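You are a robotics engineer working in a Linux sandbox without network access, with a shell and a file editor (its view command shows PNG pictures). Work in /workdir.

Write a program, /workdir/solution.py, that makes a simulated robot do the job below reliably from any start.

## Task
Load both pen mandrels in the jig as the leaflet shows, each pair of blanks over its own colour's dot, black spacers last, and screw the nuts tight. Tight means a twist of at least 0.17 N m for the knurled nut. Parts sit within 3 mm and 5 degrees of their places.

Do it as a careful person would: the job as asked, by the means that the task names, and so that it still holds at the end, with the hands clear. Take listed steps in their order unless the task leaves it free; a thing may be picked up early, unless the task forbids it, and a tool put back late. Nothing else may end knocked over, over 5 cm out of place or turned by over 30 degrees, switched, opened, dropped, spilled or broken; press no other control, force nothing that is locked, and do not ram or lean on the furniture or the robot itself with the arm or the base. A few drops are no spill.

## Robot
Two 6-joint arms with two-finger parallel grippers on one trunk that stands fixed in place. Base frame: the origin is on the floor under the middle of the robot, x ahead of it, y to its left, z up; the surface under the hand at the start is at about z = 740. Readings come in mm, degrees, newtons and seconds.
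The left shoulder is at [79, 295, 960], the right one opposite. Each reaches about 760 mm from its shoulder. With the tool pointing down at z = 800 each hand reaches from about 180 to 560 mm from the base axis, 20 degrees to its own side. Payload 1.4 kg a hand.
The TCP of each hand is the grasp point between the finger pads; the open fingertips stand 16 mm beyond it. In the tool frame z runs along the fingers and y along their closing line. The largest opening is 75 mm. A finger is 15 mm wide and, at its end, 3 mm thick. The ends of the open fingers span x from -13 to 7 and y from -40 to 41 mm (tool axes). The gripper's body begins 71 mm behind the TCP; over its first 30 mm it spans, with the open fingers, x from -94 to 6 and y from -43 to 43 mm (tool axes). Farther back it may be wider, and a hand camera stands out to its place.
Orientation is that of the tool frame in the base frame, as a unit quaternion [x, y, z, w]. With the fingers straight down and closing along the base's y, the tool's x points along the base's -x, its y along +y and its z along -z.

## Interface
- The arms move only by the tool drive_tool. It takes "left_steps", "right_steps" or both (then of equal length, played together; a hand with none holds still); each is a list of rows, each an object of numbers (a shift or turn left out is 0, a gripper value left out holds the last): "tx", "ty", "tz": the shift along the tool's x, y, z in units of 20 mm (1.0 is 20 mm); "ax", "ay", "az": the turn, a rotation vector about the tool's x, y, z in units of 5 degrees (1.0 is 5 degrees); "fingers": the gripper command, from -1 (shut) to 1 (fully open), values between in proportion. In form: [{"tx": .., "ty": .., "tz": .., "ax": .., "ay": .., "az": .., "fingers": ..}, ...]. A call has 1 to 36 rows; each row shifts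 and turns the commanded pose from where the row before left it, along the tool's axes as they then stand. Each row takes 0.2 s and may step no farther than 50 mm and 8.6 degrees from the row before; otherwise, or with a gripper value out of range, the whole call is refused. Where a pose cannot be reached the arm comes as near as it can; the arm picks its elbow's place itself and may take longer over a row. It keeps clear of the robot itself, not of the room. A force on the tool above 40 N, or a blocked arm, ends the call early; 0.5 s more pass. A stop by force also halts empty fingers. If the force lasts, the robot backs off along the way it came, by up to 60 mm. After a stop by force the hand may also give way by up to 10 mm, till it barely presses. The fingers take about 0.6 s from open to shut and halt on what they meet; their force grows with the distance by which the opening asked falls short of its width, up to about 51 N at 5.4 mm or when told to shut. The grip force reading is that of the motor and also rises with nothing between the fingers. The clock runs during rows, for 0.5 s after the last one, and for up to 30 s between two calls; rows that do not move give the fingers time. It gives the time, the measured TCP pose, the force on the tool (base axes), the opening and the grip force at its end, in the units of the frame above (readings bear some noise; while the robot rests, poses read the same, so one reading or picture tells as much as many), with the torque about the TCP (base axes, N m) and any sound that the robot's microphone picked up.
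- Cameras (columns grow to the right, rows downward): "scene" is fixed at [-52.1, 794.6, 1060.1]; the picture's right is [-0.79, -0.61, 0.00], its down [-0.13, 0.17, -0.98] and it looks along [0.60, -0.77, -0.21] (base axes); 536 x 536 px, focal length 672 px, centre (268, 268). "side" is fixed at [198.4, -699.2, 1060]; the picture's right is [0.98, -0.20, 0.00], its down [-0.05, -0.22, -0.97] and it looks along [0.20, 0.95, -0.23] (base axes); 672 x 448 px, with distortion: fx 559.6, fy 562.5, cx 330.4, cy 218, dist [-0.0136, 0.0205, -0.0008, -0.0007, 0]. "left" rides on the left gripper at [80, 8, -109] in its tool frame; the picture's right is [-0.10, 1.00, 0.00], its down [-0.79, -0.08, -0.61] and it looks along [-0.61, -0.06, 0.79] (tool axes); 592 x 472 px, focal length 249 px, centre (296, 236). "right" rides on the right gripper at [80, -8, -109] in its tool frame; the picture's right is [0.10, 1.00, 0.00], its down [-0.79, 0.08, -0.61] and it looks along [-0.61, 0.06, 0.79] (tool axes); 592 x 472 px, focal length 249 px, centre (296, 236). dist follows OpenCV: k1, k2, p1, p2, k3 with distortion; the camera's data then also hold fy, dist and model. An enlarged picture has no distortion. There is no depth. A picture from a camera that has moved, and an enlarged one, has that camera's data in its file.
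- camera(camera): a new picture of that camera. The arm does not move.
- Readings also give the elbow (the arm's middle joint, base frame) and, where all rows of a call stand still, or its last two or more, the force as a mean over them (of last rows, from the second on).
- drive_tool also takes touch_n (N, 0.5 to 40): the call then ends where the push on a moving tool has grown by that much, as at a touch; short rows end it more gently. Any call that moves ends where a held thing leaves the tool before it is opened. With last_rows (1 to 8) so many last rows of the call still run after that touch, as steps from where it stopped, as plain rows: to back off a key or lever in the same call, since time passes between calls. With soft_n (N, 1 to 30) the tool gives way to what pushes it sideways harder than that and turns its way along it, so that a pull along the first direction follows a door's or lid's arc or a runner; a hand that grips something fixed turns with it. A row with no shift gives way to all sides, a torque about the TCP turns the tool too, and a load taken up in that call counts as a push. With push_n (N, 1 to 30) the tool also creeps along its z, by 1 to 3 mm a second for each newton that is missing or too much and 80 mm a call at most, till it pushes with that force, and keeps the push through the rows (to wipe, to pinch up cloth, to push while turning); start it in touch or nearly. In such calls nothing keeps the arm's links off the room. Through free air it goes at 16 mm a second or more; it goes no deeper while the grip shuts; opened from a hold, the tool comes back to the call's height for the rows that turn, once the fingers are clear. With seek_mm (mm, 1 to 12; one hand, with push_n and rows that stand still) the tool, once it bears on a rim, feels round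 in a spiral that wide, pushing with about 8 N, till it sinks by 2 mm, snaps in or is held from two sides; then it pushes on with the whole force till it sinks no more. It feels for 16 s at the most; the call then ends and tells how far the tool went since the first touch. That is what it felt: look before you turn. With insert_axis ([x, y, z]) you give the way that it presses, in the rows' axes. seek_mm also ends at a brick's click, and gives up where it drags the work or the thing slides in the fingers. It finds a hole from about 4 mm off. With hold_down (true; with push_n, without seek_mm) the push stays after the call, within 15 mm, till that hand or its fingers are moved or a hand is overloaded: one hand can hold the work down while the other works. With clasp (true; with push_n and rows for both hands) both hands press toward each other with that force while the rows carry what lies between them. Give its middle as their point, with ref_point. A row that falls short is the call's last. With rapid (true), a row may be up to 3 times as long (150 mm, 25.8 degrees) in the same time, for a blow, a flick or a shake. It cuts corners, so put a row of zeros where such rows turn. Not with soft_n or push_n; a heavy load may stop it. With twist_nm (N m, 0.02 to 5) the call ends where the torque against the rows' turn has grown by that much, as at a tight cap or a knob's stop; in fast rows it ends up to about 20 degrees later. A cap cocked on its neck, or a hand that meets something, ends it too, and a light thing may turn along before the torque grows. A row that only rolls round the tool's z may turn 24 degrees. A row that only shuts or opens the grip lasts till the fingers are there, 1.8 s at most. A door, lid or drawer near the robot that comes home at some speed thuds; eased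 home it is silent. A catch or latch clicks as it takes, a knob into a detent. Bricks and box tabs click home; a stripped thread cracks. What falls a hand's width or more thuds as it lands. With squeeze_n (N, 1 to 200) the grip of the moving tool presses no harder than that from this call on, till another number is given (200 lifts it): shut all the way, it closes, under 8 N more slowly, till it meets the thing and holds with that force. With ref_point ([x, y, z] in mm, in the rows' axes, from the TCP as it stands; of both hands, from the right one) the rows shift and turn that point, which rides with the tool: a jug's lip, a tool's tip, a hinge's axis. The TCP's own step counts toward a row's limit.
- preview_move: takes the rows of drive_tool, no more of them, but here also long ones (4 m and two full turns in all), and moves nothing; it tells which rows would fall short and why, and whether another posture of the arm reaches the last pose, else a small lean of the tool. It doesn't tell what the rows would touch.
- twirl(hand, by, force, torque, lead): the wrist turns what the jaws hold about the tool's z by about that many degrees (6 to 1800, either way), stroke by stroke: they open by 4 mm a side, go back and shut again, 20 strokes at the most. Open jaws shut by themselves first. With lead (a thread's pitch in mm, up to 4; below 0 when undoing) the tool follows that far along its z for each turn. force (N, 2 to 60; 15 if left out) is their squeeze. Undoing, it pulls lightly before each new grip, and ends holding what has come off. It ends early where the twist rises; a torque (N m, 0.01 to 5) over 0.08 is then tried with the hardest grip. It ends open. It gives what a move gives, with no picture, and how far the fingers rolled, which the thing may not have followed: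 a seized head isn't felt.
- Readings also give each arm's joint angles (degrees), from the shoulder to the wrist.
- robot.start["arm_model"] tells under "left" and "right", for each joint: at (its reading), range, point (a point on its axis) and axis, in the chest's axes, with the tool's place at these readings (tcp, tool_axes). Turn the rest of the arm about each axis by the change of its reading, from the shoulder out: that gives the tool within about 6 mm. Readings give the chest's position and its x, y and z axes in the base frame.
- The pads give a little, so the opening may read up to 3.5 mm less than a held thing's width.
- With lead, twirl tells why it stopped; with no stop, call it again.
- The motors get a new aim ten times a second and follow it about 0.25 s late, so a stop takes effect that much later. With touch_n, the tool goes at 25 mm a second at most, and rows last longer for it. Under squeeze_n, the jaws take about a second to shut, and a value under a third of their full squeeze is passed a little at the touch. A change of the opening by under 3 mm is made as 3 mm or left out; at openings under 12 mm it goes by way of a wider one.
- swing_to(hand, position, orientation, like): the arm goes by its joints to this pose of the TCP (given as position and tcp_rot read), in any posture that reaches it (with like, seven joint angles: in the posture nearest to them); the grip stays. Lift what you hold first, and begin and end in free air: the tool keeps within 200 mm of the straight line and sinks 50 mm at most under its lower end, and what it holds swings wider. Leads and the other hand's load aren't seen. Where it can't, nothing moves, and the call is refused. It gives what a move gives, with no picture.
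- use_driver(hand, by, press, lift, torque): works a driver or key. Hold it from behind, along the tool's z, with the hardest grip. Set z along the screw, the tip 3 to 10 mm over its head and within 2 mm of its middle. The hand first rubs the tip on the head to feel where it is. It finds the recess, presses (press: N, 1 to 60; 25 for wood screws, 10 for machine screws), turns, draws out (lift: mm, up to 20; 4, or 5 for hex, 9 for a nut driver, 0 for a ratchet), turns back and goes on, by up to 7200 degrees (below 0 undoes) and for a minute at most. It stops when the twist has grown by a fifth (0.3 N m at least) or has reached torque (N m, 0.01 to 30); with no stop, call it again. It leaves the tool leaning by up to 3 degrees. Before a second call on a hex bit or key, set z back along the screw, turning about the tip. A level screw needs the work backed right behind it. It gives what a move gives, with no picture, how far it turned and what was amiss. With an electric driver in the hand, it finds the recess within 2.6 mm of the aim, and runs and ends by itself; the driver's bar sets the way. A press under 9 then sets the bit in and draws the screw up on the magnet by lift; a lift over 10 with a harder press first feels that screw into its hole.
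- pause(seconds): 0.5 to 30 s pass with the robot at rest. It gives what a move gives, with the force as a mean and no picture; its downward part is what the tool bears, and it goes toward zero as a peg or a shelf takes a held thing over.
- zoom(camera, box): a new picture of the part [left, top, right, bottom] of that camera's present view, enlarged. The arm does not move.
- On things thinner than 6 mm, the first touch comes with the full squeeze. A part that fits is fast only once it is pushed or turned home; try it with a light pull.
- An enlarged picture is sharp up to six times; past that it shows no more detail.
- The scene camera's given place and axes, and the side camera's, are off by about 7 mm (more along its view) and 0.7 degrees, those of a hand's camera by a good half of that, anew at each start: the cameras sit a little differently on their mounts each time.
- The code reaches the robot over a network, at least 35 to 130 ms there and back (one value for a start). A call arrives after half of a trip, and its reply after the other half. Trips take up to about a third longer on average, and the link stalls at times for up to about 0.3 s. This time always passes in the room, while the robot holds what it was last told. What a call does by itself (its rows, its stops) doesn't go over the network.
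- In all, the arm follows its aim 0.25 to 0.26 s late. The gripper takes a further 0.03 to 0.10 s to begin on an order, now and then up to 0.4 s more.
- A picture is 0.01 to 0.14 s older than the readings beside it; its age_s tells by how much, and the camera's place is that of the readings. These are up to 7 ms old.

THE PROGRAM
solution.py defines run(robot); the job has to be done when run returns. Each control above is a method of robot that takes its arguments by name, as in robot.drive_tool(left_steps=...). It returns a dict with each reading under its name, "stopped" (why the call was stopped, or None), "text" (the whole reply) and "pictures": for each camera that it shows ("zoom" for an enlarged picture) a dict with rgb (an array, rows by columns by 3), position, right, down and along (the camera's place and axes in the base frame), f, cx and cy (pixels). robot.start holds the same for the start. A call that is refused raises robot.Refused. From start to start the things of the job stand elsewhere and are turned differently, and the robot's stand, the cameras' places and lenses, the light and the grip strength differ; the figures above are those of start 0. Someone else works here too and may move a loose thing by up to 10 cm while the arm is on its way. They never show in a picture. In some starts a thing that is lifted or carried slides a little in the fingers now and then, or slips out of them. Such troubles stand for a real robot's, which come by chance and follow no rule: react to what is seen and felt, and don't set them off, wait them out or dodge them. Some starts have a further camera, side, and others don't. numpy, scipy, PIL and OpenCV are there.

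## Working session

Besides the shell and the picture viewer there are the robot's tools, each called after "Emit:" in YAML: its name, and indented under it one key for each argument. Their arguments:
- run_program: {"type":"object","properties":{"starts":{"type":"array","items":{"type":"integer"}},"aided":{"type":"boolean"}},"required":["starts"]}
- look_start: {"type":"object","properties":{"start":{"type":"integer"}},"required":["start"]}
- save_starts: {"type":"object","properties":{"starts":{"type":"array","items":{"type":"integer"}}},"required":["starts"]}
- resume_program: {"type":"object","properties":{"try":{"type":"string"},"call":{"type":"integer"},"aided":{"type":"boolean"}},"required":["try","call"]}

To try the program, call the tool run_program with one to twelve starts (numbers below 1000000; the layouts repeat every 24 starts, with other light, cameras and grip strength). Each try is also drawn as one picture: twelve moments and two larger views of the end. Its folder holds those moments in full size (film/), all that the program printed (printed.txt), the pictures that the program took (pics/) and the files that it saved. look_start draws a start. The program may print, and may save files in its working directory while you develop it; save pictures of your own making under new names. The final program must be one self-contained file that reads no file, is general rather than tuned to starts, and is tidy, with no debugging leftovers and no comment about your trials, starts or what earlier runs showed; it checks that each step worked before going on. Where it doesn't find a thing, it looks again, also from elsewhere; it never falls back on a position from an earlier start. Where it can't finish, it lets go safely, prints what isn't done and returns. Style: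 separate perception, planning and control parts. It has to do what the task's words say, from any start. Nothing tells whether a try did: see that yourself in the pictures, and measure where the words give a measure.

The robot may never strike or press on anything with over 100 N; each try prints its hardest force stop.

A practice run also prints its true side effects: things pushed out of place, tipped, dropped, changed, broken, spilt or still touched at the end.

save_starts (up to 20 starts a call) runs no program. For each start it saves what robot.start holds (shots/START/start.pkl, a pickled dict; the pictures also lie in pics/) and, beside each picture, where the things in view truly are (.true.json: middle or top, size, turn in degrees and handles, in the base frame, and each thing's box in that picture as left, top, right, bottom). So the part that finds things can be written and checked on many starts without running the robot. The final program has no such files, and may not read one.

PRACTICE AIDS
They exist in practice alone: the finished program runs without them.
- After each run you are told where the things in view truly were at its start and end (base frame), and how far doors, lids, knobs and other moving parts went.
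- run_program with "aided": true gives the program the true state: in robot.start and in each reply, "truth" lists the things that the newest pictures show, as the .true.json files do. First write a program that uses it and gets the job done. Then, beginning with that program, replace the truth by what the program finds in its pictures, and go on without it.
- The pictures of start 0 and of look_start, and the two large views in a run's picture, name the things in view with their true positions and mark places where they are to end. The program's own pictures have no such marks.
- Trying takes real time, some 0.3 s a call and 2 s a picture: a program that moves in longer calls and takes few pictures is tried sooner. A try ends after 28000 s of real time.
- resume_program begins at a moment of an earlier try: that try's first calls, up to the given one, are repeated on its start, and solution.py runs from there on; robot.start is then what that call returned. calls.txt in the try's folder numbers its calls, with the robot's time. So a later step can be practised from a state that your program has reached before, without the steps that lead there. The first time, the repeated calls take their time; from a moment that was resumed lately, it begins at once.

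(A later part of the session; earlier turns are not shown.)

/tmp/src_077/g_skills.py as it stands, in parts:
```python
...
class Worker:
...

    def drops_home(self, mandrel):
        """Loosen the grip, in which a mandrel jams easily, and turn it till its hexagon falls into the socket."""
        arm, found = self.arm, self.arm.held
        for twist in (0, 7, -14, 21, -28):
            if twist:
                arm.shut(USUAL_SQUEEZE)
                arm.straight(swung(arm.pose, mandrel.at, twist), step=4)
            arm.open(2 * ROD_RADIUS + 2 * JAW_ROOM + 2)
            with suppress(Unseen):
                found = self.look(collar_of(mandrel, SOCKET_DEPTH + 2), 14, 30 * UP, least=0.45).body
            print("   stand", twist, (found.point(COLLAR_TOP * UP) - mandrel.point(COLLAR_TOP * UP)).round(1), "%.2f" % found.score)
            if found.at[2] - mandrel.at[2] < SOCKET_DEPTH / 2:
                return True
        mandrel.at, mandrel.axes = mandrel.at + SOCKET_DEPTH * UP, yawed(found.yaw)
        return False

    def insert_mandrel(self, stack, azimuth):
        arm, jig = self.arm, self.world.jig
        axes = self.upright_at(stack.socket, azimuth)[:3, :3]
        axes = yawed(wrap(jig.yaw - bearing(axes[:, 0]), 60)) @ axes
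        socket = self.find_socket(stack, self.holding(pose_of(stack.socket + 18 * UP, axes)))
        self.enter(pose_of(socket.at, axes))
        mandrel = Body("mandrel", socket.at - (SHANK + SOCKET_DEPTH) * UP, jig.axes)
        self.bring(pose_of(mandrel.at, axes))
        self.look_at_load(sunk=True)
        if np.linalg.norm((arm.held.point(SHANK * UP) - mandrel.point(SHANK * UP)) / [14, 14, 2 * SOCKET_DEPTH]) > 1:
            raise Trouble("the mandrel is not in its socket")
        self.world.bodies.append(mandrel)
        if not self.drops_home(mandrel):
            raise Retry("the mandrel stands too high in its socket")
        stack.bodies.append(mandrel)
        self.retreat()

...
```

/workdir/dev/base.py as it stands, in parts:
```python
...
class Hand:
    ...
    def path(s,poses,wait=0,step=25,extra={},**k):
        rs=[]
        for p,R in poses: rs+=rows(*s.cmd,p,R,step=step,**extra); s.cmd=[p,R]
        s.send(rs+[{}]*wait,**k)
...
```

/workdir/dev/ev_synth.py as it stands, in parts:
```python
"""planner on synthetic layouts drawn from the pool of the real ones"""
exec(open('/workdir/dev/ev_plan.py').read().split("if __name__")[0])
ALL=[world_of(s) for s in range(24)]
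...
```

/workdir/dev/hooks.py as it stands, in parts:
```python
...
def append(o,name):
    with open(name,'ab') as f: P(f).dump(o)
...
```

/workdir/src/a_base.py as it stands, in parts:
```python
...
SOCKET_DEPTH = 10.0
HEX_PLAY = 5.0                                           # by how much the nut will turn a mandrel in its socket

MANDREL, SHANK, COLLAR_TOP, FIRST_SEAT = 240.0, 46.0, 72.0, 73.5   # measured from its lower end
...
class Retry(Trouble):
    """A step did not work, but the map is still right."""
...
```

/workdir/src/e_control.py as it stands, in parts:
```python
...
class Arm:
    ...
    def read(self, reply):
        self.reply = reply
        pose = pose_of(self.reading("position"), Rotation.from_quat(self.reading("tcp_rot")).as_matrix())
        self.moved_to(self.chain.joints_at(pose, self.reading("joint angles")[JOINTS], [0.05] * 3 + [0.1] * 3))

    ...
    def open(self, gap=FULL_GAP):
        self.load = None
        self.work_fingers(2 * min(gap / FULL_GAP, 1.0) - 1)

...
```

Emit:
run_program:
  starts: [216,217,218,219,220,221,222,223,224,225,226,227]

```text
start 216: the program ran to its end; ended at 1841 s after 993 calls; force stops 0; side effects: none; picture: runs/077_start216/film.png
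truly, at the start (base frame, mm): pen mandrel middle [486.0, 350.0, 871.0], turned -90.0 degrees; steel bushing middle [390.0, 17.0, 745.0], turned -148.0 degrees; purple pen blank middle [404.0, 116.0, 765.0], turned -113.0 degrees; brass bushing middle [403.0, -38.0, 746.0], turned -87.0 degrees; purple pen blank middle [300.0, 341.0, 765.0], turned -142.0 degrees; steel bushing middle [318.0, -14.0, 745.0], turned 45.0 degrees; black spacer middle [289.0, -52.0, 748.0], turned -99.0 degrees; pen mandrel middle [554.0, 350.0, 871.0], turned -90.0 degrees; steel bushing middle [366.0, -24.0, 745.0], turned 74.0 degrees; yellow pen blank middle [395.0, 262.0, 765.0], turned 150.0 degrees; brass bushing middle [395.0, 177.0, 746.0], turned -77.0 degrees; yellow pen blank middle [338.0, 39.0, 765.0], turned -7.0 degrees; steel bushing middle [334.0, 80.0, 745.0], turned -108.0 degrees; black spacer middle [454.0, -39.0, 748.0], turned -95.0 degrees; knurled nut middle [298.0, -175.0, 745.0], turned 119.0 degrees; knurled nut middle [407.0, -80.0, 745.0], turned -141.0 degrees
truly, at the end (base frame, mm): pen mandrel middle [490.0, 45.0, 870.0], turned -154.0 degrees; steel bushing middle [490.0, 46.0, 952.0], turned -148.0 degrees; purple pen blank middle [490.0, 155.0, 860.0], turned -92.0 degrees; brass bushing middle [490.0, 155.0, 891.0], turned -54.0 degrees; purple pen blank middle [490.0, 155.0, 922.0], turned -93.0 degrees; steel bushing middle [490.0, 155.0, 952.0], turned 71.0 degrees; black spacer middle [490.0, 46.0, 966.0], turned -68.0 degrees; pen mandrel middle [490.0, 155.0, 870.0], turned -93.0 degrees; steel bushing middle [490.0, 155.0, 829.0], turned 43.0 degrees; yellow pen blank middle [490.0, 45.0, 860.0], turned 90.0 degrees; brass bushing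 middle [490.0, 45.0, 891.0], turned -93.0 degrees; yellow pen blank middle [490.0, 46.0, 922.0], turned 89.0 degrees; steel bushing middle [490.0, 45.0, 829.0], turned -85.0 degrees; black spacer middle [490.0, 155.0, 966.0], turned -103.0 degrees; knurled nut middle [490.0, 45.0, 979.0], turned 144.0 degrees; knurled nut middle [490.0, 155.0, 979.0], turned -112.0 degrees
Both mandrels are loaded and their nuts are tight.

start 217: the program ran to its end; ended at 1928 s after 1030 calls; force stops 0; side effects: none; picture: runs/077_start217/film.png
truly, at the start (base frame, mm): pen mandrel middle [486.0, 250.0, 871.0], turned -90.0 degrees; steel bushing middle [405.0, -113.0, 745.0], turned -97.0 degrees; purple pen blank middle [593.0, 15.0, 765.0], turned -11.0 degrees; brass bushing middle [404.0, -44.0, 746.0], turned -16.0 degrees; purple pen blank middle [385.0, 220.0, 765.0], turned -44.0 degrees; steel bushing middle [393.0, 95.0, 745.0], turned 90.0 degrees; black spacer middle [444.0, -259.0, 748.0], turned 51.0 degrees; pen mandrel middle [554.0, 250.0, 871.0], turned -90.0 degrees; steel bushing middle [303.0, -62.0, 745.0], turned -12.0 degrees; yellow pen blank middle [443.0, -153.0, 765.0], turned 100.0 degrees; brass bushing middle [344.0, -154.0, 746.0], turned -154.0 degrees; yellow pen blank middle [405.0, 56.0, 765.0], turned -41.0 degrees; steel bushing middle [578.0, -23.0, 745.0], turned -145.0 degrees; black spacer middle [386.0, -186.0, 748.0], turned 126.0 degrees; knurled nut middle [435.0, -208.0, 745.0], turned -114.0 degrees; knurled nut middle [281.0, -286.0, 745.0], turned 158.0 degrees
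truly, at the end (base frame, mm): pen mandrel middle [490.0, 55.0, 871.0], turned -94.0 degrees; steel bushing middle [490.0, 55.0, 829.0], turned -81.0 degrees; purple pen blank middle [490.0, 55.0, 922.0], turned 0.0 degrees; brass bushing middle [490.0, -55.0, 891.0], turned -44.0 degrees; purple pen blank middle [490.0, 55.0, 860.0], turned 1.0 degrees; steel bushing middle [490.0, 55.0, 952.0], turned 80.0 degrees; black spacer middle [490.0, 55.0, 966.0], turned 61.0 degrees; pen mandrel middle [490.0, -55.0, 870.0], turned -154.0 degrees; steel bushing middle [490.0, -55.0, 829.0], turned -38.0 degrees; yellow pen blank middle [490.0, -55.0, 922.0], turned 90.0 degrees; brass bushing middle [490.0, 55.0, 891.0], turned -129.0 degrees; yellow pen blank middle [490.0, -55.0, 860.0], turned -90.0 degrees; steel bushing middle [490.0, -55.0, 952.0], turned 157.0 degrees; black spacer middle [490.0, -55.0, 966.0], turned 131.0 degrees; knurled nut middle [490.0, -55.0, 979.0], turned -100.0 degrees; knurled nut middle [490.0, 55.0, 979.0], turned -169.0 degrees
Both mandrels are loaded and their nuts are tight.

start 218: the program ran to its end; ended at 2179 s after 1141 calls; force stops 0; side effects: none; picture: runs/077_start218/film.png
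truly, at the start (base frame, mm): pen mandrel middle [436.0, 250.0, 871.0], turned -90.0 degrees; steel bushing middle [307.0, -233.0, 745.0], turned -101.0 degrees; purple pen blank middle [306.0, 4.0, 765.0], turned -99.0 degrees; brass bushing middle [552.0, 95.0, 746.0], turned -155.0 degrees; purple pen blank middle [369.0, 164.0, 765.0], turned -127.0 degrees; steel bushing middle [313.0, 54.0, 745.0], turned 170.0 degrees; black spacer middle [245.0, -203.0, 748.0], turned 44.0 degrees; pen mandrel middle [504.0, 250.0, 871.0], turned -90.0 degrees; steel bushing middle [597.0, -10.0, 745.0], turned 73.0 degrees; yellow pen blank middle [236.0, 223.0, 765.0], turned 7.0 degrees; brass bushing middle [429.0, -140.0, 746.0], turned -136.0 degrees; yellow pen blank middle [295.0, 164.0, 765.0], turned 106.0 degrees; steel bushing middle [523.0, -44.0, 745.0], turned 120.0 degrees; black spacer middle [351.0, -213.0, 748.0], turned 166.0 degrees; knurled nut middle [308.0, -171.0, 745.0], turned -172.0 degrees; knurled nut middle [560.0, -227.0, 745.0], turned -99.0 degrees
truly, at the end (base frame, mm): pen mandrel middle [440.0, -55.0, 871.0], turned -154.0 degrees; steel bushing middle [440.0, 55.0, 829.0], turned -62.0 degrees; purple pen blank middle [440.0, 55.0, 922.0], turned 1.0 degrees; brass bushing middle [440.0, -55.0, 891.0], turned -123.0 degrees; purple pen blank middle [440.0, 55.0, 860.0], turned -90.0 degrees; steel bushing middle [440.0, -54.0, 829.0], turned 170.0 degrees; black spacer middle [440.0, -55.0, 966.0], turned 79.0 degrees; pen mandrel middle [440.0, 55.0, 871.0], turned -154.0 degrees; steel bushing middle [440.0, -55.0, 952.0], turned 47.0 degrees; yellow pen blank middle [440.0, -55.0, 860.0], turned -88.0 degrees; brass bushing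 middle [440.0, 55.0, 891.0], turned -112.0 degrees; yellow pen blank middle [440.0, -55.0, 922.0], turned 1.0 degrees; steel bushing middle [440.0, 55.0, 952.0], turned 65.0 degrees; black spacer middle [440.0, 55.0, 966.0], turned 163.0 degrees; knurled nut middle [440.0, 55.0, 979.0], turned -141.0 degrees; knurled nut middle [440.0, -55.0, 979.0], turned -64.0 degrees
Both mandrels are loaded and their nuts are tight.

start 219: the program ran to its end; ended at 2154 s after 1099 calls; force stops 0; side effects: none; picture: runs/077_start219/film.png
truly, at the start (base frame, mm): pen mandrel middle [486.0, 200.0, 871.0], turned -90.0 degrees; steel bushing middle [608.0, -274.0, 745.0], turned 39.0 degrees; purple pen blank middle [623.0, 215.0, 765.0], turned -19.0 degrees; brass bushing middle [594.0, 17.0, 746.0], turned -144.0 degrees; purple pen blank middle [522.0, 104.0, 765.0], turned -113.0 degrees; steel bushing middle [398.0, -51.0, 745.0], turned 32.0 degrees; black spacer middle [369.0, -306.0, 748.0], turned -65.0 degrees; pen mandrel middle [554.0, 200.0, 871.0], turned -90.0 degrees; steel bushing middle [634.0, 51.0, 745.0], turned -38.0 degrees; yellow pen blank middle [390.0, -99.0, 765.0], turned 171.0 degrees; brass bushing middle [276.0, -91.0, 746.0], turned -77.0 degrees; yellow pen blank middle [316.0, 188.0, 765.0], turned 6.0 degrees; steel bushing middle [441.0, -264.0, 745.0], turned 129.0 degrees; black spacer middle [569.0, -230.0, 748.0], turned 178.0 degrees; knurled nut middle [306.0, -233.0, 745.0], turned 23.0 degrees; knurled nut middle [422.0, -214.0, 745.0], turned 133.0 degrees
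truly, at the end (base frame, mm): pen mandrel middle [490.0, 5.0, 871.0], turned -93.0 degrees; steel bushing middle [490.0, -105.0, 952.0], turned 53.0 degrees; purple pen blank middle [490.0, 5.0, 922.0], turned -1.0 degrees; brass bushing middle [490.0, -105.0, 891.0], turned 167.0 degrees; purple pen blank middle [490.0, 5.0, 860.0], turned -93.0 degrees; steel bushing middle [490.0, 5.0, 829.0], turned 46.0 degrees; black spacer middle [490.0, -105.0, 966.0], turned -43.0 degrees; pen mandrel middle [490.0, -105.0, 870.0], turned -154.0 degrees; steel bushing middle [490.0, 5.0, 952.0], turned -58.0 degrees; yellow pen blank middle [490.0, -105.0, 860.0], turned -179.0 degrees; brass bushing middle [490.0, 5.0, 891.0], turned -55.0 degrees; yellow pen blank middle [490.0, -105.0, 922.0], turned 1.0 degrees; steel bushing middle [490.0, -105.0, 829.0], turned 137.0 degrees; black spacer middle [490.0, 5.0, 966.0], turned -149.0 degrees; knurled nut middle [490.0, 5.0, 979.0], turned 25.0 degrees; knurled nut middle [490.0, -105.0, 979.0], turned 135.0 degrees
Setback: the brass is not seen where it should be.
Setback: the right arm was stopped: stopped in row 17 (right hand): the held thing left the tool; the commanded pose is now the measured one.
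Setback: the right arm was stopped: stopped in row 9 (right hand): the held thing left the tool; the commanded pose is now the measured one.
Both mandrels are loaded and their nuts are tight.

start 220: the program ran to its end; ended at 1686 s after 897 calls; force stops 0; side effects: none; picture: runs/077_start220/film.png
truly, at the start (base frame, mm): pen mandrel middle [626.0, -202.0, 871.0], turned -135.0 degrees; steel bushing middle [580.0, -424.0, 745.0], turned -26.0 degrees; purple pen blank middle [337.0, -336.0, 765.0], turned -70.0 degrees; brass bushing middle [433.0, -528.0, 746.0], turned 165.0 degrees; purple pen blank middle [396.0, -169.0, 765.0], turned -123.0 degrees; steel bushing middle [306.0, -609.0, 745.0], turned -179.0 degrees; black spacer middle [242.0, -305.0, 748.0], turned -176.0 degrees; pen mandrel middle [675.0, -250.0, 871.0], turned -135.0 degrees; steel bushing middle [354.0, -463.0, 745.0], turned -74.0 degrees; yellow pen blank middle [395.0, -575.0, 765.0], turned 126.0 degrees; brass bushing middle [421.0, -265.0, 746.0], turned -164.0 degrees; yellow pen blank middle [423.0, -124.0, 765.0], turned 116.0 degrees; steel bushing middle [334.0, -491.0, 745.0], turned -65.0 degrees; black spacer middle [354.0, -292.0, 748.0], turned -80.0 degrees; knurled nut middle [301.0, -549.0, 745.0], turned -99.0 degrees; knurled nut middle [493.0, -462.0, 745.0], turned 28.0 degrees
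truly, at the end (base frame, mm): pen mandrel middle [491.0, -343.0, 870.0], turned -139.0 degrees; steel bushing middle [413.0, -421.0, 952.0], turned -105.0 degrees; purple pen blank middle [491.0, -343.0, 922.0], turned -43.0 degrees; brass bushing middle [413.0, -421.0, 891.0], turned 165.0 degrees; purple pen blank middle [491.0, -343.0, 860.0], turned 138.0 degrees; steel bushing middle [491.0, -343.0, 829.0], turned -131.0 degrees; black spacer middle [413.0, -421.0, 966.0], turned -118.0 degrees; pen mandrel middle [414.0, -421.0, 870.0], turned -139.0 degrees; steel bushing middle [491.0, -343.0, 952.0], turned -52.0 degrees; yellow pen blank middle [413.0, -421.0, 860.0], turned 132.0 degrees; brass bushing middle [491.0, -343.0, 891.0], turned -180.0 degrees; yellow pen blank middle [413.0, -421.0, 922.0], turned 44.0 degrees; steel bushing middle [413.0, -420.0, 829.0], turned -43.0 degrees; black spacer middle [491.0, -343.0, 966.0], turned -57.0 degrees; knurled nut middle [491.0, -343.0, 979.0], turned -56.0 degrees; knurled nut middle [414.0, -421.0, 979.0], turned -21.0 degrees
Both mandrels are loaded and their nuts are tight.

start 221: the program ran to its end; ended at 2118 s after 1119 calls; force stops 0; side effects: none; picture: runs/077_start221/film.png
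truly, at the start (base frame, mm): pen mandrel middle [486.0, 200.0, 871.0], turned -90.0 degrees; steel bushing middle [592.0, -183.0, 745.0], turned -151.0 degrees; purple pen blank middle [324.0, -73.0, 765.0], turned 102.0 degrees; brass bushing middle [387.0, -93.0, 746.0], turned -80.0 degrees; purple pen blank middle [413.0, 134.0, 765.0], turned 61.0 degrees; steel bushing middle [573.0, 30.0, 745.0], turned 22.0 degrees; black spacer middle [336.0, -294.0, 748.0], turned 31.0 degrees; pen mandrel middle [554.0, 200.0, 871.0], turned -90.0 degrees; steel bushing middle [399.0, 22.0, 745.0], turned -27.0 degrees; yellow pen blank middle [325.0, 201.0, 765.0], turned 143.0 degrees; brass bushing middle [366.0, -39.0, 746.0], turned -163.0 degrees; yellow pen blank middle [547.0, 278.0, 765.0], turned 120.0 degrees; steel bushing middle [470.0, -206.0, 745.0], turned 174.0 degrees; black spacer middle [294.0, -115.0, 748.0], turned 64.0 degrees; knurled nut middle [427.0, -306.0, 745.0], turned -51.0 degrees; knurled nut middle [584.0, -109.0, 745.0], turned 103.0 degrees
truly, at the end (base frame, mm): pen mandrel middle [490.0, 5.0, 871.0], turned -93.0 degrees; steel bushing middle [490.0, -105.0, 952.0], turned -148.0 degrees; purple pen blank middle [490.0, 5.0, 922.0], turned 178.0 degrees; brass bushing middle [490.0, -105.0, 891.0], turned -116.0 degrees; purple pen blank middle [490.0, 5.0, 860.0], turned 90.0 degrees; steel bushing middle [490.0, 5.0, 952.0], turned -20.0 degrees; black spacer middle [490.0, -105.0, 966.0], turned 78.0 degrees; pen mandrel middle [490.0, -105.0, 870.0], turned -153.0 degrees; steel bushing middle [490.0, 5.0, 829.0], turned -25.0 degrees; yellow pen blank middle [490.0, -105.0, 860.0], turned 90.0 degrees; brass bushing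 middle [490.0, 5.0, 891.0], turned -148.0 degrees; yellow pen blank middle [490.0, -105.0, 922.0], turned -93.0 degrees; steel bushing middle [490.0, -105.0, 829.0], turned 171.0 degrees; black spacer middle [490.0, 5.0, 966.0], turned 79.0 degrees; knurled nut middle [490.0, -105.0, 979.0], turned -15.0 degrees; knurled nut middle [490.0, 5.0, 979.0], turned 37.0 degrees
Setback: the steel slid in the fingers.
Both mandrels are loaded and their nuts are tight.

start 222: the program ran to its end; ended at 2245 s after 1215 calls; force stops 0; side effects: none; picture: runs/077_start222/film.png
truly, at the start (base frame, mm): pen mandrel middle [486.0, 200.0, 871.0], turned -90.0 degrees; steel bushing middle [524.0, 82.0, 745.0], turned 88.0 degrees; purple pen blank middle [477.0, 96.0, 765.0], turned 114.0 degrees; brass bushing middle [502.0, -295.0, 746.0], turned -108.0 degrees; purple pen blank middle [567.0, 129.0, 765.0], turned 46.0 degrees; steel bushing middle [618.0, -115.0, 745.0], turned 176.0 degrees; black spacer middle [363.0, -208.0, 748.0], turned 107.0 degrees; pen mandrel middle [554.0, 200.0, 871.0], turned -90.0 degrees; steel bushing middle [648.0, -230.0, 745.0], turned 158.0 degrees; yellow pen blank middle [297.0, -7.0, 765.0], turned -131.0 degrees; brass bushing middle [576.0, -169.0, 746.0], turned -72.0 degrees; yellow pen blank middle [423.0, 246.0, 765.0], turned -94.0 degrees; steel bushing middle [417.0, -174.0, 745.0], turned -51.0 degrees; black spacer middle [584.0, -41.0, 748.0], turned 139.0 degrees; knurled nut middle [362.0, -141.0, 745.0], turned 120.0 degrees; knurled nut middle [394.0, -55.0, 745.0], turned 96.0 degrees
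truly, at the end (base frame, mm): pen mandrel middle [490.0, 5.0, 871.0], turned -94.0 degrees; steel bushing middle [490.0, 5.0, 952.0], turned 67.0 degrees; purple pen blank middle [490.0, 5.0, 860.0], turned 91.0 degrees; brass bushing middle [490.0, -105.0, 891.0], turned -97.0 degrees; purple pen blank middle [490.0, 6.0, 922.0], turned 90.0 degrees; steel bushing middle [490.0, 5.0, 829.0], turned -177.0 degrees; black spacer middle [490.0, 5.0, 966.0], turned 115.0 degrees; pen mandrel middle [490.0, -105.0, 871.0], turned -153.0 degrees; steel bushing middle [490.0, -105.0, 952.0], turned 168.0 degrees; yellow pen blank middle [490.0, -105.0, 860.0], turned 178.0 degrees; brass bushing middle [490.0, 5.0, 891.0], turned -76.0 degrees; yellow pen blank middle [490.0, -105.0, 922.0], turned 89.0 degrees; steel bushing middle [490.0, -105.0, 829.0], turned -45.0 degrees; black spacer middle [490.0, -105.0, 966.0], turned 88.0 degrees; knurled nut middle [490.0, -105.0, 979.0], turned 101.0 degrees; knurled nut middle [490.0, 5.0, 979.0], turned 96.0 degrees
Setback: the steel is not seen where it should be.
Both mandrels are loaded and their nuts are tight.

start 223: the program ran to its end; ended at 2505 s after 1399 calls; force stops 0; side effects: none; picture: runs/077_start223/film.png
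truly, at the start (base frame, mm): pen mandrel middle [436.0, 200.0, 871.0], turned -90.0 degrees; steel bushing middle [564.0, -232.0, 745.0], turned 40.0 degrees; purple pen blank middle [298.0, 67.0, 765.0], turned 80.0 degrees; brass bushing middle [528.0, 49.0, 746.0], turned 37.0 degrees; purple pen blank middle [341.0, -163.0, 765.0], turned -99.0 degrees; steel bushing middle [248.0, 154.0, 745.0], turned 144.0 degrees; black spacer middle [351.0, -307.0, 748.0], turned 100.0 degrees; pen mandrel middle [504.0, 200.0, 871.0], turned -90.0 degrees; steel bushing middle [299.0, -27.0, 745.0], turned -40.0 degrees; yellow pen blank middle [293.0, 114.0, 765.0], turned 123.0 degrees; brass bushing middle [304.0, -302.0, 746.0], turned -123.0 degrees; yellow pen blank middle [544.0, -20.0, 765.0], turned 178.0 degrees; steel bushing middle [286.0, -78.0, 745.0], turned -7.0 degrees; black spacer middle [352.0, -119.0, 748.0], turned 58.0 degrees; knurled nut middle [258.0, -118.0, 745.0], turned 78.0 degrees; knurled nut middle [523.0, -178.0, 745.0], turned 153.0 degrees
truly, at the end (base frame, mm): pen mandrel middle [440.0, -105.0, 871.0], turned -154.0 degrees; steel bushing middle [440.0, -105.0, 829.0], turned 44.0 degrees; purple pen blank middle [440.0, 5.0, 860.0], turned 2.0 degrees; brass bushing middle [440.0, -105.0, 891.0], turned 85.0 degrees; purple pen blank middle [440.0, 5.0, 922.0], turned -178.0 degrees; steel bushing middle [440.0, -105.0, 952.0], turned 92.0 degrees; black spacer middle [440.0, -105.0, 966.0], turned 77.0 degrees; pen mandrel middle [440.0, 5.0, 871.0], turned -153.0 degrees; steel bushing middle [440.0, 5.0, 952.0], turned -22.0 degrees; yellow pen blank middle [440.0, -105.0, 860.0], turned 0.0 degrees; brass bushing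 middle [440.0, 5.0, 891.0], turned -147.0 degrees; yellow pen blank middle [440.0, -105.0, 922.0], turned 91.0 degrees; steel bushing middle [440.0, 5.0, 829.0], turned 14.0 degrees; black spacer middle [440.0, 5.0, 966.0], turned 67.0 degrees; knurled nut middle [440.0, 5.0, 979.0], turned 125.0 degrees; knurled nut middle [440.0, -105.0, 979.0], turned 154.0 degrees
Setback: the right arm was stopped: stopped in row 26 (right hand): the held thing left the tool; the commanded pose is now the measured one.
Both mandrels are loaded and their nuts are tight.

start 224: the program ran to its end; ended at 2140 s after 1104 calls; force stops 0; side effects: none; picture: runs/077_start224/film.png
truly, at the start (base frame, mm): pen mandrel middle [486.0, 300.0, 871.0], turned -90.0 degrees; steel bushing middle [415.0, -154.0, 745.0], turned 14.0 degrees; purple pen blank middle [299.0, 263.0, 765.0], turned 109.0 degrees; brass bushing middle [389.0, -201.0, 746.0], turned 128.0 degrees; purple pen blank middle [367.0, 84.0, 765.0], turned -121.0 degrees; steel bushing middle [574.0, 25.0, 745.0], turned 9.0 degrees; black spacer middle [296.0, -88.0, 748.0], turned 74.0 degrees; pen mandrel middle [554.0, 300.0, 871.0], turned -90.0 degrees; steel bushing middle [311.0, 155.0, 745.0], turned -104.0 degrees; yellow pen blank middle [508.0, 229.0, 765.0], turned 141.0 degrees; brass bushing middle [271.0, 113.0, 746.0], turned 21.0 degrees; yellow pen blank middle [456.0, 208.0, 765.0], turned 169.0 degrees; steel bushing middle [429.0, -66.0, 745.0], turned 129.0 degrees; black spacer middle [568.0, 125.0, 748.0], turned 112.0 degrees; knurled nut middle [498.0, -192.0, 745.0], turned -93.0 degrees; knurled nut middle [453.0, -125.0, 745.0], turned 83.0 degrees
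truly, at the end (base frame, mm): pen mandrel middle [490.0, 105.0, 871.0], turned -94.0 degrees; steel bushing middle [490.0, -4.0, 829.0], turned 31.0 degrees; purple pen blank middle [490.0, 105.0, 922.0], turned 180.0 degrees; brass bushing middle [490.0, -4.0, 891.0], turned 142.0 degrees; purple pen blank middle [490.0, 105.0, 860.0], turned -90.0 degrees; steel bushing middle [490.0, 105.0, 829.0], turned 46.0 degrees; black spacer middle [490.0, 106.0, 966.0], turned 105.0 degrees; pen mandrel middle [490.0, -5.0, 871.0], turned -154.0 degrees; steel bushing middle [490.0, 105.0, 952.0], turned -69.0 degrees; yellow pen blank middle [490.0, -4.0, 860.0], turned 98.0 degrees; brass bushing middle [490.0, 105.0, 891.0], turned 65.0 degrees; yellow pen blank middle [490.0, -4.0, 922.0], turned -173.0 degrees; steel bushing middle [490.0, -4.0, 952.0], turned 121.0 degrees; black spacer middle [490.0, -4.0, 966.0], turned 130.0 degrees; knurled nut middle [490.0, -5.0, 979.0], turned -81.0 degrees; knurled nut middle [490.0, 105.0, 979.0], turned 117.0 degrees
Both mandrels are loaded and their nuts are tight.

start 225: the program ran to its end; ended at 2151 s after 1150 calls; force stops 0; side effects: none; picture: runs/077_start225/film.png
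truly, at the start (base frame, mm): pen mandrel middle [486.0, 200.0, 871.0], turned -90.0 degrees; steel bushing middle [600.0, -50.0, 745.0], turned -65.0 degrees; purple pen blank middle [630.0, 288.0, 765.0], turned -79.0 degrees; brass bushing middle [530.0, -274.0, 746.0], turned -96.0 degrees; purple pen blank middle [320.0, 12.0, 765.0], turned 105.0 degrees; steel bushing middle [344.0, -29.0, 745.0], turned 119.0 degrees; black spacer middle [323.0, -230.0, 748.0], turned 116.0 degrees; pen mandrel middle [554.0, 200.0, 871.0], turned -90.0 degrees; steel bushing middle [295.0, -193.0, 745.0], turned 23.0 degrees; yellow pen blank middle [289.0, 149.0, 765.0], turned -87.0 degrees; brass bushing middle [408.0, 60.0, 746.0], turned 108.0 degrees; yellow pen blank middle [391.0, 246.0, 765.0], turned 153.0 degrees; steel bushing middle [373.0, -72.0, 745.0], turned 36.0 degrees; black spacer middle [561.0, 21.0, 748.0], turned -34.0 degrees; knurled nut middle [379.0, -139.0, 745.0], turned 88.0 degrees; knurled nut middle [675.0, -243.0, 745.0], turned -64.0 degrees
truly, at the end (base frame, mm): pen mandrel middle [490.0, 5.0, 871.0], turned -93.0 degrees; steel bushing middle [490.0, 5.0, 829.0], turned -53.0 degrees; purple pen blank middle [490.0, 5.0, 860.0], turned -88.0 degrees; brass bushing middle [490.0, 5.0, 891.0], turned -73.0 degrees; purple pen blank middle [490.0, 5.0, 922.0], turned -178.0 degrees; steel bushing middle [490.0, 5.0, 952.0], turned 124.0 degrees; black spacer middle [490.0, -105.0, 966.0], turned 83.0 degrees; pen mandrel middle [490.0, -105.0, 870.0], turned -154.0 degrees; steel bushing middle [490.0, -105.0, 952.0], turned -56.0 degrees; yellow pen blank middle [490.0, -105.0, 922.0], turned -179.0 degrees; brass bushing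 middle [490.0, -105.0, 891.0], turned 83.0 degrees; yellow pen blank middle [490.0, -105.0, 860.0], turned 93.0 degrees; steel bushing middle [490.0, -105.0, 829.0], turned 14.0 degrees; black spacer middle [490.0, 5.0, 966.0], turned -68.0 degrees; knurled nut middle [490.0, -105.0, 979.0], turned 95.0 degrees; knurled nut middle [490.0, 5.0, 979.0], turned -37.0 degrees
Both mandrels are loaded and their nuts are tight.

start 226: the program ran to its end; ended at 1872 s after 979 calls; force stops 0; side effects: none; picture: runs/077_start226/film.png
truly, at the start (base frame, mm): pen mandrel middle [536.0, 300.0, 871.0], turned -90.0 degrees; steel bushing middle [412.0, -55.0, 745.0], turned 156.0 degrees; purple pen blank middle [390.0, 221.0, 765.0], turned -135.0 degrees; brass bushing middle [491.0, -121.0, 746.0], turned -13.0 degrees; purple pen blank middle [439.0, 343.0, 765.0], turned 117.0 degrees; steel bushing middle [397.0, -133.0, 745.0], turned -35.0 degrees; black spacer middle [458.0, -78.0, 748.0], turned -97.0 degrees; pen mandrel middle [604.0, 300.0, 871.0], turned -90.0 degrees; steel bushing middle [415.0, -16.0, 745.0], turned 154.0 degrees; yellow pen blank middle [381.0, 106.0, 765.0], turned -117.0 degrees; brass bushing middle [362.0, -123.0, 746.0], turned 67.0 degrees; yellow pen blank middle [377.0, 313.0, 765.0], turned -174.0 degrees; steel bushing middle [603.0, -93.0, 745.0], turned -145.0 degrees; black spacer middle [631.0, 54.0, 748.0], turned 119.0 degrees; knurled nut middle [434.0, -210.0, 745.0], turned -6.0 degrees; knurled nut middle [548.0, 211.0, 745.0], turned -123.0 degrees
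truly, at the end (base frame, mm): pen mandrel middle [540.0, 105.0, 871.0], turned -94.0 degrees; steel bushing middle [540.0, -5.0, 829.0], turned 167.0 degrees; purple pen blank middle [540.0, 105.0, 860.0], turned -90.0 degrees; brass bushing middle [540.0, -5.0, 891.0], turned -15.0 degrees; purple pen blank middle [540.0, 105.0, 922.0], turned 90.0 degrees; steel bushing middle [540.0, 105.0, 952.0], turned -7.0 degrees; black spacer middle [540.0, -5.0, 966.0], turned -92.0 degrees; pen mandrel middle [540.0, -5.0, 871.0], turned -153.0 degrees; steel bushing middle [540.0, 105.0, 829.0], turned 175.0 degrees; yellow pen blank middle [540.0, -5.0, 860.0], turned -89.0 degrees; brass bushing middle [540.0, 105.0, 891.0], turned 86.0 degrees; yellow pen blank middle [540.0, -5.0, 922.0], turned 179.0 degrees; steel bushing middle [540.0, -5.0, 952.0], turned -130.0 degrees; black spacer middle [540.0, 105.0, 966.0], turned 132.0 degrees; knurled nut middle [540.0, -5.0, 979.0], turned -18.0 degrees; knurled nut middle [540.0, 105.0, 979.0], turned -147.0 degrees
Both mandrels are loaded and their nuts are tight.

start 227: the program ran to its end; ended at 2055 s after 1053 calls; force stops 0; side effects: none; picture: runs/077_start227/film.png
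truly, at the start (base frame, mm): pen mandrel middle [436.0, 250.0, 871.0], turned -90.0 degrees; steel bushing middle [569.0, -19.0, 745.0], turned -83.0 degrees; purple pen blank middle [304.0, -138.0, 765.0], turned -109.0 degrees; brass bushing middle [232.0, -175.0, 746.0], turned -163.0 degrees; purple pen blank middle [504.0, 359.0, 765.0], turned 124.0 degrees; steel bushing middle [344.0, -231.0, 745.0], turned -106.0 degrees; black spacer middle [402.0, -216.0, 748.0], turned -76.0 degrees; pen mandrel middle [504.0, 250.0, 871.0], turned -90.0 degrees; steel bushing middle [360.0, 213.0, 745.0], turned -87.0 degrees; yellow pen blank middle [576.0, 324.0, 765.0], turned 21.0 degrees; brass bushing middle [330.0, -75.0, 746.0], turned 177.0 degrees; yellow pen blank middle [321.0, -16.0, 765.0], turned -30.0 degrees; steel bushing middle [490.0, -196.0, 745.0], turned 123.0 degrees; black spacer middle [531.0, -67.0, 748.0], turned -29.0 degrees; knurled nut middle [368.0, -122.0, 745.0], turned -87.0 degrees; knurled nut middle [595.0, -115.0, 745.0], turned -150.0 degrees
truly, at the end (base frame, mm): pen mandrel middle [440.0, 55.0, 870.0], turned -93.0 degrees; steel bushing middle [440.0, 55.0, 952.0], turned -123.0 degrees; purple pen blank middle [440.0, 55.0, 922.0], turned -1.0 degrees; brass bushing middle [440.0, -55.0, 891.0], turned -114.0 degrees; purple pen blank middle [440.0, 55.0, 860.0], turned 90.0 degrees; steel bushing middle [440.0, -55.0, 952.0], turned -118.0 degrees; black spacer middle [440.0, -55.0, 966.0], turned -74.0 degrees; pen mandrel middle [440.0, -55.0, 870.0], turned -154.0 degrees; steel bushing middle [440.0, 55.0, 829.0], turned -100.0 degrees; yellow pen blank middle [440.0, -55.0, 922.0], turned 180.0 degrees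; brass bushing middle [440.0, 55.0, 891.0], turned -167.0 degrees; yellow pen blank middle [440.0, -55.0, 860.0], turned -88.0 degrees; steel bushing middle [440.0, -55.0, 829.0], turned 160.0 degrees; black spacer middle [440.0, 55.0, 966.0], turned -66.0 degrees; knurled nut middle [440.0, -55.0, 979.0], turned -76.0 degrees; knurled nut middle [440.0, 55.0, 979.0], turned -149.0 degrees
Setback: the left arm was stopped: stopped in row 20 (left hand): the held thing left the tool; the commanded pose is now the measured one.
Setback: the fingers do not get round the yellow.
Both mandrels are loaded and their nuts are tight.
```

```bash
cd /workdir; cat > solution.py <<'E'
def run(robot):
    robot.pause(seconds=0.5)
E
wc -l runs/077_start224/calls.txt; ls runs/077_start224/film; awk 'NR%40==0' runs/077_start224/calls.txt | head -14 | tr '\n' ';'
```

```text
1104 runs/077_start224/calls.txt
00_0s.png
01_53s.png
02_126s.png
03_208s.png
04_328s.png
05_507s.png
06_713s.png
07_932s.png
08_1157s.png
09_1423s.png
10_1750s.png
11_2140s.png
40 97.4 s drive_tool;80 207.8 s drive_tool;120 267.1 s zoom;160 318.4 s zoom;200 372.5 s drive_tool;240 418.3 s zoom;280 479.2 s swing_to;320 550.6 s drive_tool;360 615.2 s drive_tool;400 695.4 s drive_tool;440 750.8 s swing_to;480 820.4 s drive_tool;520 880.7 s zoom;560 942.8 s drive_tool;
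```

Emit:
resume_program:
  try: "077_start224"
  call: 340

```text
start 224: the program ran to its end; ended at 582 s after 1 calls; force stops 0; side effects: pm blank1d is still touched; picture: runs/078_start224/film.png
truly, at the start (base frame, mm): pen mandrel middle [486.0, 300.0, 871.0], turned -90.0 degrees; steel bushing middle [415.0, -154.0, 745.0], turned 14.0 degrees; purple pen blank middle [299.0, 263.0, 765.0], turned 109.0 degrees; brass bushing middle [389.0, -201.0, 746.0], turned 128.0 degrees; purple pen blank middle [367.0, 84.0, 765.0], turned -121.0 degrees; steel bushing middle [574.0, 25.0, 745.0], turned 9.0 degrees; black spacer middle [296.0, -88.0, 748.0], turned 74.0 degrees; pen mandrel middle [554.0, 300.0, 871.0], turned -90.0 degrees; steel bushing middle [311.0, 155.0, 745.0], turned -104.0 degrees; yellow pen blank middle [508.0, 229.0, 765.0], turned 141.0 degrees; brass bushing middle [271.0, 113.0, 746.0], turned 21.0 degrees; yellow pen blank middle [456.0, 208.0, 765.0], turned 169.0 degrees; steel bushing middle [429.0, -66.0, 745.0], turned 129.0 degrees; black spacer middle [568.0, 125.0, 748.0], turned 112.0 degrees; knurled nut middle [498.0, -192.0, 745.0], turned -93.0 degrees; knurled nut middle [453.0, -125.0, 745.0], turned 83.0 degrees
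truly, at the end (base frame, mm): pen mandrel middle [490.0, 105.0, 871.0], turned -90.0 degrees; steel bushing middle [490.0, -5.0, 829.0], turned 29.0 degrees; purple pen blank middle [299.0, 263.0, 765.0], turned 109.0 degrees; brass bushing middle [389.0, -201.0, 746.0], turned 128.0 degrees; purple pen blank middle [486.0, 107.0, 1018.0], turned -85.0 degrees; steel bushing middle [490.0, 105.0, 829.0], turned 51.0 degrees; black spacer middle [296.0, -88.0, 748.0], turned 74.0 degrees; pen mandrel middle [490.0, -5.0, 871.0], turned -153.0 degrees; steel bushing middle [311.0, 155.0, 745.0], turned -104.0 degrees; yellow pen blank middle [508.0, 229.0, 765.0], turned 141.0 degrees; brass bushing middle [271.0, 113.0, 746.0], turned 21.0 degrees; yellow pen blank middle [456.0, 208.0, 765.0], turned 169.0 degrees; steel bushing middle [429.0, -66.0, 745.0], turned 129.0 degrees; black spacer middle [568.0, 125.0, 748.0], turned 112.0 degrees; knurled nut middle [498.0, -192.0, 745.0], turned -93.0 degrees; knurled nut middle [453.0, -125.0, 745.0], turned 83.0 degrees
```

```bash
cd /workdir; cp /tmp/solution_077.py solution.py
```

```text
(no output)
```

```bash
cd /workdir; grep -n HEX_PLAY src/*.py | cut -c1-170; python3 - <<'E'
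import sys,re
sys.path.insert(0,'/workdir/dev'); from sub import *
for f in ('d_planning','h_job'):
    p='/workdir/src/%s.py'%f; s=open(p).read(); open(p,'w').write(s.replace('HEX_PLAY','NUT_DRAG'))
sub('a','''HEX_PLAY = 5.0                                           # by how much the nut will turn a mandrel in its socket
''','''HEX_PLAY = 12.0                                          # a turn that takes up a mandrel's play in its socket
NUT_DRAG = 1.0                                           # by how much a nut turns the blanks as it gets tight
''')
sub('g','''    def drops_home(self, mandrel):
        """Loosen the grip, in which a mandrel jams easily, and turn it till its hexagon falls into the socket."""
        arm, found = self.arm, self.arm.held
        for twist in (0, 7, -14, 21, -28):
''','''    def drops_home(self, mandrel, found, first_twist=0.0):
        """Loosen the grip, in which a mandrel jams easily, and turn it till its hexagon falls into the socket."""
        arm = self.arm
        for twist in (first_twist, 7, -14, 21, -28):
''')
sub('g','''        if not self.drops_home(mandrel):
            raise Retry("the mandrel stands too high in its socket")
        stack.bodies.append(mandrel)
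''','''        if not self.drops_home(mandrel, arm.held):
            raise Retry("the mandrel stands too high in its socket")
        if not self.drops_home(mandrel, mandrel, -HEX_PLAY):   # or else the nut would turn it, blanks and all
            raise Retry("the mandrel has come up in its socket")
        stack.bodies.append(mandrel)
''')
E
grep -n "def drops_home" -A36 src/g_skills.py
```

```text
src/a_base.py:40:HEX_PLAY = 5.0                                           # by how much the nut will turn a mandrel in its socket
src/d_planning.py:546:    askew = wrap(blank.yaw - world.jig.yaw - HEX_PLAY, 90)
src/d_planning.py:547:    azimuths = np.arange(0, 360, 90) + HEX_PLAY + askew - np.clip(askew, -17, 17)   # in larger steps, it may jam
src/h_job.py:53:                return fit_in(goal, self.world.jig.yaw + transfer.leaving + HEX_PLAY * (kind in BLANKS))
362:    def drops_home(self, mandrel, found, first_twist=0.0):
363-        """Loosen the grip, in which a mandrel jams easily, and turn it till its hexagon falls into the socket."""
364-        arm = self.arm
365-        for twist in (first_twist, 7, -14, 21, -28):
366-            if twist:
367-                arm.shut(USUAL_SQUEEZE)
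368-                arm.straight(swung(arm.pose, mandrel.at, twist), step=4)
369-            arm.open(2 * ROD_RADIUS + 2 * JAW_ROOM + 2)
370-            with suppress(Unseen):
371-                found = self.look(collar_of(mandrel, SOCKET_DEPTH + 2), 14, 30 * UP, least=0.45).body
372-            print("   stand", twist, (found.point(COLLAR_TOP * UP) - mandrel.point(COLLAR_TOP * UP)).round(1), "%.2f" % found.score)
373-            if found.at[2] - mandrel.at[2] < SOCKET_DEPTH / 2:
374-                return True
375-        mandrel.at, mandrel.axes = mandrel.at + SOCKET_DEPTH * UP, yawed(found.yaw)
376-        return False
377-
378-    def insert_mandrel(self, stack, azimuth):
379-        arm, jig = self.arm, self.world.jig
380-        axes = self.upright_at(stack.socket, azimuth)[:3, :3]
381-        axes = yawed(wrap(jig.yaw - bearing(axes[:, 0]), 60)) @ axes
382-        socket = self.find_socket(stack, self.holding(pose_of(stack.socket + 18 * UP, axes)))
383-        self.enter(pose_of(socket.at, axes))
384-        mandrel = Body("mandrel", socket.at - (SHANK + SOCKET_DEPTH) * UP, jig.axes)
385-        self.bring(pose_of(mandrel.at, axes))
386-        self.look_at_load(sunk=True)
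387-        if np.linalg.norm((arm.held.point(SHANK * UP) - mandrel.point(SHANK * UP)) / [14, 14, 2 * SOCKET_DEPTH]) > 1:
388-            raise Trouble("the mandrel is not in its socket")
389-        self.world.bodies.append(mandrel)
390-        if not self.drops_home(mandrel, arm.held):
391-            raise Retry("the mandrel stands too high in its socket")
392-        if not self.drops_home(mandrel, mandrel, -HEX_PLAY):   # or else the nut would turn it, blanks and all
393-            raise Retry("the mandrel has come up in its socket")
394-        stack.bodies.append(mandrel)
395-        self.retreat()
396-
397-    def aim_at_tip(self, stack, azimuth, offset):
398-        """Hold the part over the rod, from where a nod puts it on the tip; returns the tip's place."""
```

```bash
cd /workdir; diff -r /tmp/src_077 src; cat dev/dryall.sh
```

```text
diff -r /tmp/src_077/a_base.py src/a_base.py
40c40,41
< HEX_PLAY = 5.0                                           # by how much the nut will turn a mandrel in its socket
---
> HEX_PLAY = 12.0                                          # a turn that takes up a mandrel's play in its socket
> NUT_DRAG = 1.0                                           # by how much a nut turns the blanks as it gets tight
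diff -r /tmp/src_077/d_planning.py src/d_planning.py
546,547c546,547
<     askew = wrap(blank.yaw - world.jig.yaw - HEX_PLAY, 90)
<     azimuths = np.arange(0, 360, 90) + HEX_PLAY + askew - np.clip(askew, -17, 17)   # in larger steps, it may jam
---
>     askew = wrap(blank.yaw - world.jig.yaw - NUT_DRAG, 90)
>     azimuths = np.arange(0, 360, 90) + NUT_DRAG + askew - np.clip(askew, -17, 17)   # in larger steps, it may jam
diff -r /tmp/src_077/g_skills.py src/g_skills.py
362c362
<     def drops_home(self, mandrel):
---
>     def drops_home(self, mandrel, found, first_twist=0.0):
364,365c364,365
<         arm, found = self.arm, self.arm.held
<         for twist in (0, 7, -14, 21, -28):
---
>         arm = self.arm
>         for twist in (first_twist, 7, -14, 21, -28):
390c390
<         if not self.drops_home(mandrel):
---
>         if not self.drops_home(mandrel, arm.held):
391a392,393
>         if not self.drops_home(mandrel, mandrel, -HEX_PLAY):   # or else the nut would turn it, blanks and all
>             raise Retry("the mandrel has come up in its socket")
diff -r /tmp/src_077/h_job.py src/h_job.py
53c53
<                 return fit_in(goal, self.world.jig.yaw + transfer.leaving + HEX_PLAY * (kind in BLANKS))
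---
>                 return fit_in(goal, self.world.jig.yaw + transfer.leaving + NUT_DRAG * (kind in BLANKS))
#!/bin/bash
cd /workdir; (timeout 570 python3 dev/dry.py 0 1 2 3 4 5 6 7 8 9 10 11 > /tmp/d1.txt 2>&1 & timeout 570 python3 dev/dry.py 12 13 14 15 16 17 18 19 20 21 22 23 > /tmp/d2.txt 2>&1; wait); cat /tmp/d1.txt /tmp/d2.txt | sed 's/\[8, 8\] \[True, True\]/ok/' | cut -c1-250 | awk '/ ok /{printf "%s(%s) ",$1,$6;next}{print}'
```

```bash
cd /workdir; sed -n 340,410p src/g_skills.py; bash dev/dryall.sh
```

```text
            arm.load = arm.load.moved((self.held_at - longest) * arm.load.axes[:, 2])
            hole = hole_under(self.world, arm.pose[:3, 3])
            if hole is None:
                arm.straight(shifted(arm.pose, (CARRIED - TABLE) * UP))
                self.hang_mandrel()
                self.look_at_load()
        except Unseen:
            pass
        self.world.bodies.append(self.stand_on_table() if hole is None else Body("mandrel", hole, yawed(arm.held.yaw)))
        arm.open(FULL_GAP / 2)
        self.retreat()

    def find_socket(self, stack, tool):
        """Place a socket by looking past the held mandrel on both sides."""
        socket, fixes = Body("socket", stack.socket, self.world.jig.axes), []
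        for pose in outlooks(self.arm, self.world, tool, socket.at):
            self.carry(pose)
            fixes.append(self.look(socket, 9))
        if not fixes:
            raise Barred("there is no place from which to see the socket")
        return combined(fixes)

    def drops_home(self, mandrel, found, first_twist=0.0):
        """Loosen the grip, in which a mandrel jams easily, and turn it till its hexagon falls into the socket."""
        arm = self.arm
        for twist in (first_twist, 7, -14, 21, -28):
            if twist:
                arm.shut(USUAL_SQUEEZE)
                arm.straight(swung(arm.pose, mandrel.at, twist), step=4)
            arm.open(2 * ROD_RADIUS + 2 * JAW_ROOM + 2)
            with suppress(Unseen):
                found = self.look(collar_of(mandrel, SOCKET_DEPTH + 2), 14, 30 * UP, least=0.45).body
            print("   stand", twist, (found.point(COLLAR_TOP * UP) - mandrel.point(COLLAR_TOP * UP)).round(1), "%.2f" % found.score)
            if found.at[2] - mandrel.at[2] < SOCKET_DEPTH / 2:
                return True
        mandrel.at, mandrel.axes = mandrel.at + SOCKET_DEPTH * UP, yawed(found.yaw)
        return False

    def insert_mandrel(self, stack, azimuth):
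        arm, jig = self.arm, self.world.jig
        axes = self.upright_at(stack.socket, azimuth)[:3, :3]
        axes = yawed(wrap(jig.yaw - bearing(axes[:, 0]), 60)) @ axes
        socket = self.find_socket(stack, self.holding(pose_of(stack.socket + 18 * UP, axes)))
        self.enter(pose_of(socket.at, axes))
        mandrel = Body("mandrel", socket.at - (SHANK + SOCKET_DEPTH) * UP, jig.axes)
        self.bring(pose_of(mandrel.at, axes))
        self.look_at_load(sunk=True)
        if np.linalg.norm((arm.held.point(SHANK * UP) - mandrel.point(SHANK * UP)) / [14, 14, 2 * SOCKET_DEPTH]) > 1:
            raise Trouble("the mandrel is not in its socket")
        self.world.bodies.append(mandrel)
        if not self.drops_home(mandrel, arm.held):
            raise Retry("the mandrel stands too high in its socket")
        if not self.drops_home(mandrel, mandrel, -HEX_PLAY):   # or else the nut would turn it, blanks and all
            raise Retry("the mandrel has come up in its socket")
        stack.bodies.append(mandrel)
        self.retreat()

    def aim_at_tip(self, stack, azimuth, offset):
        """Hold the part over the rod, from where a nod puts it on the tip; returns the tip's place."""
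        arm, fixes = self.arm, [self.look(tip_of(stack), 10, least=0.3)]
        for attempt in range(8):
            tip = combined(fixes)
            ready = arm.above(self.holding(self.upright_at(tip.top + offset, azimuth)), READY)
            miss = arm.miss(ready, arm.load.at)
            if attempt == 0:
                arm.straight(ready)
                self.look_at_load()
            elif np.hypot(*miss[:2]) < 0.7 + 0.05 * attempt and abs(miss[2]) < 2.5:
                break
            else:
                arm.settle(ready, 0.55, 2.0, 2.0, point=arm.load.at, tries=8)
0(1040) 1(1158) 2(1123) 3(1166) 4(1080) 5(1210) 6(1233) 7(1122) 8(1211) 9(1212) 10(1242) 11(1135) 12(1141) 13(1152) 14(1329) 15(1130) 16(1142) 17(1118) 18(1152) 19(1255) 20(1144) 21(1210) 22(1142) 23(1218) 
```

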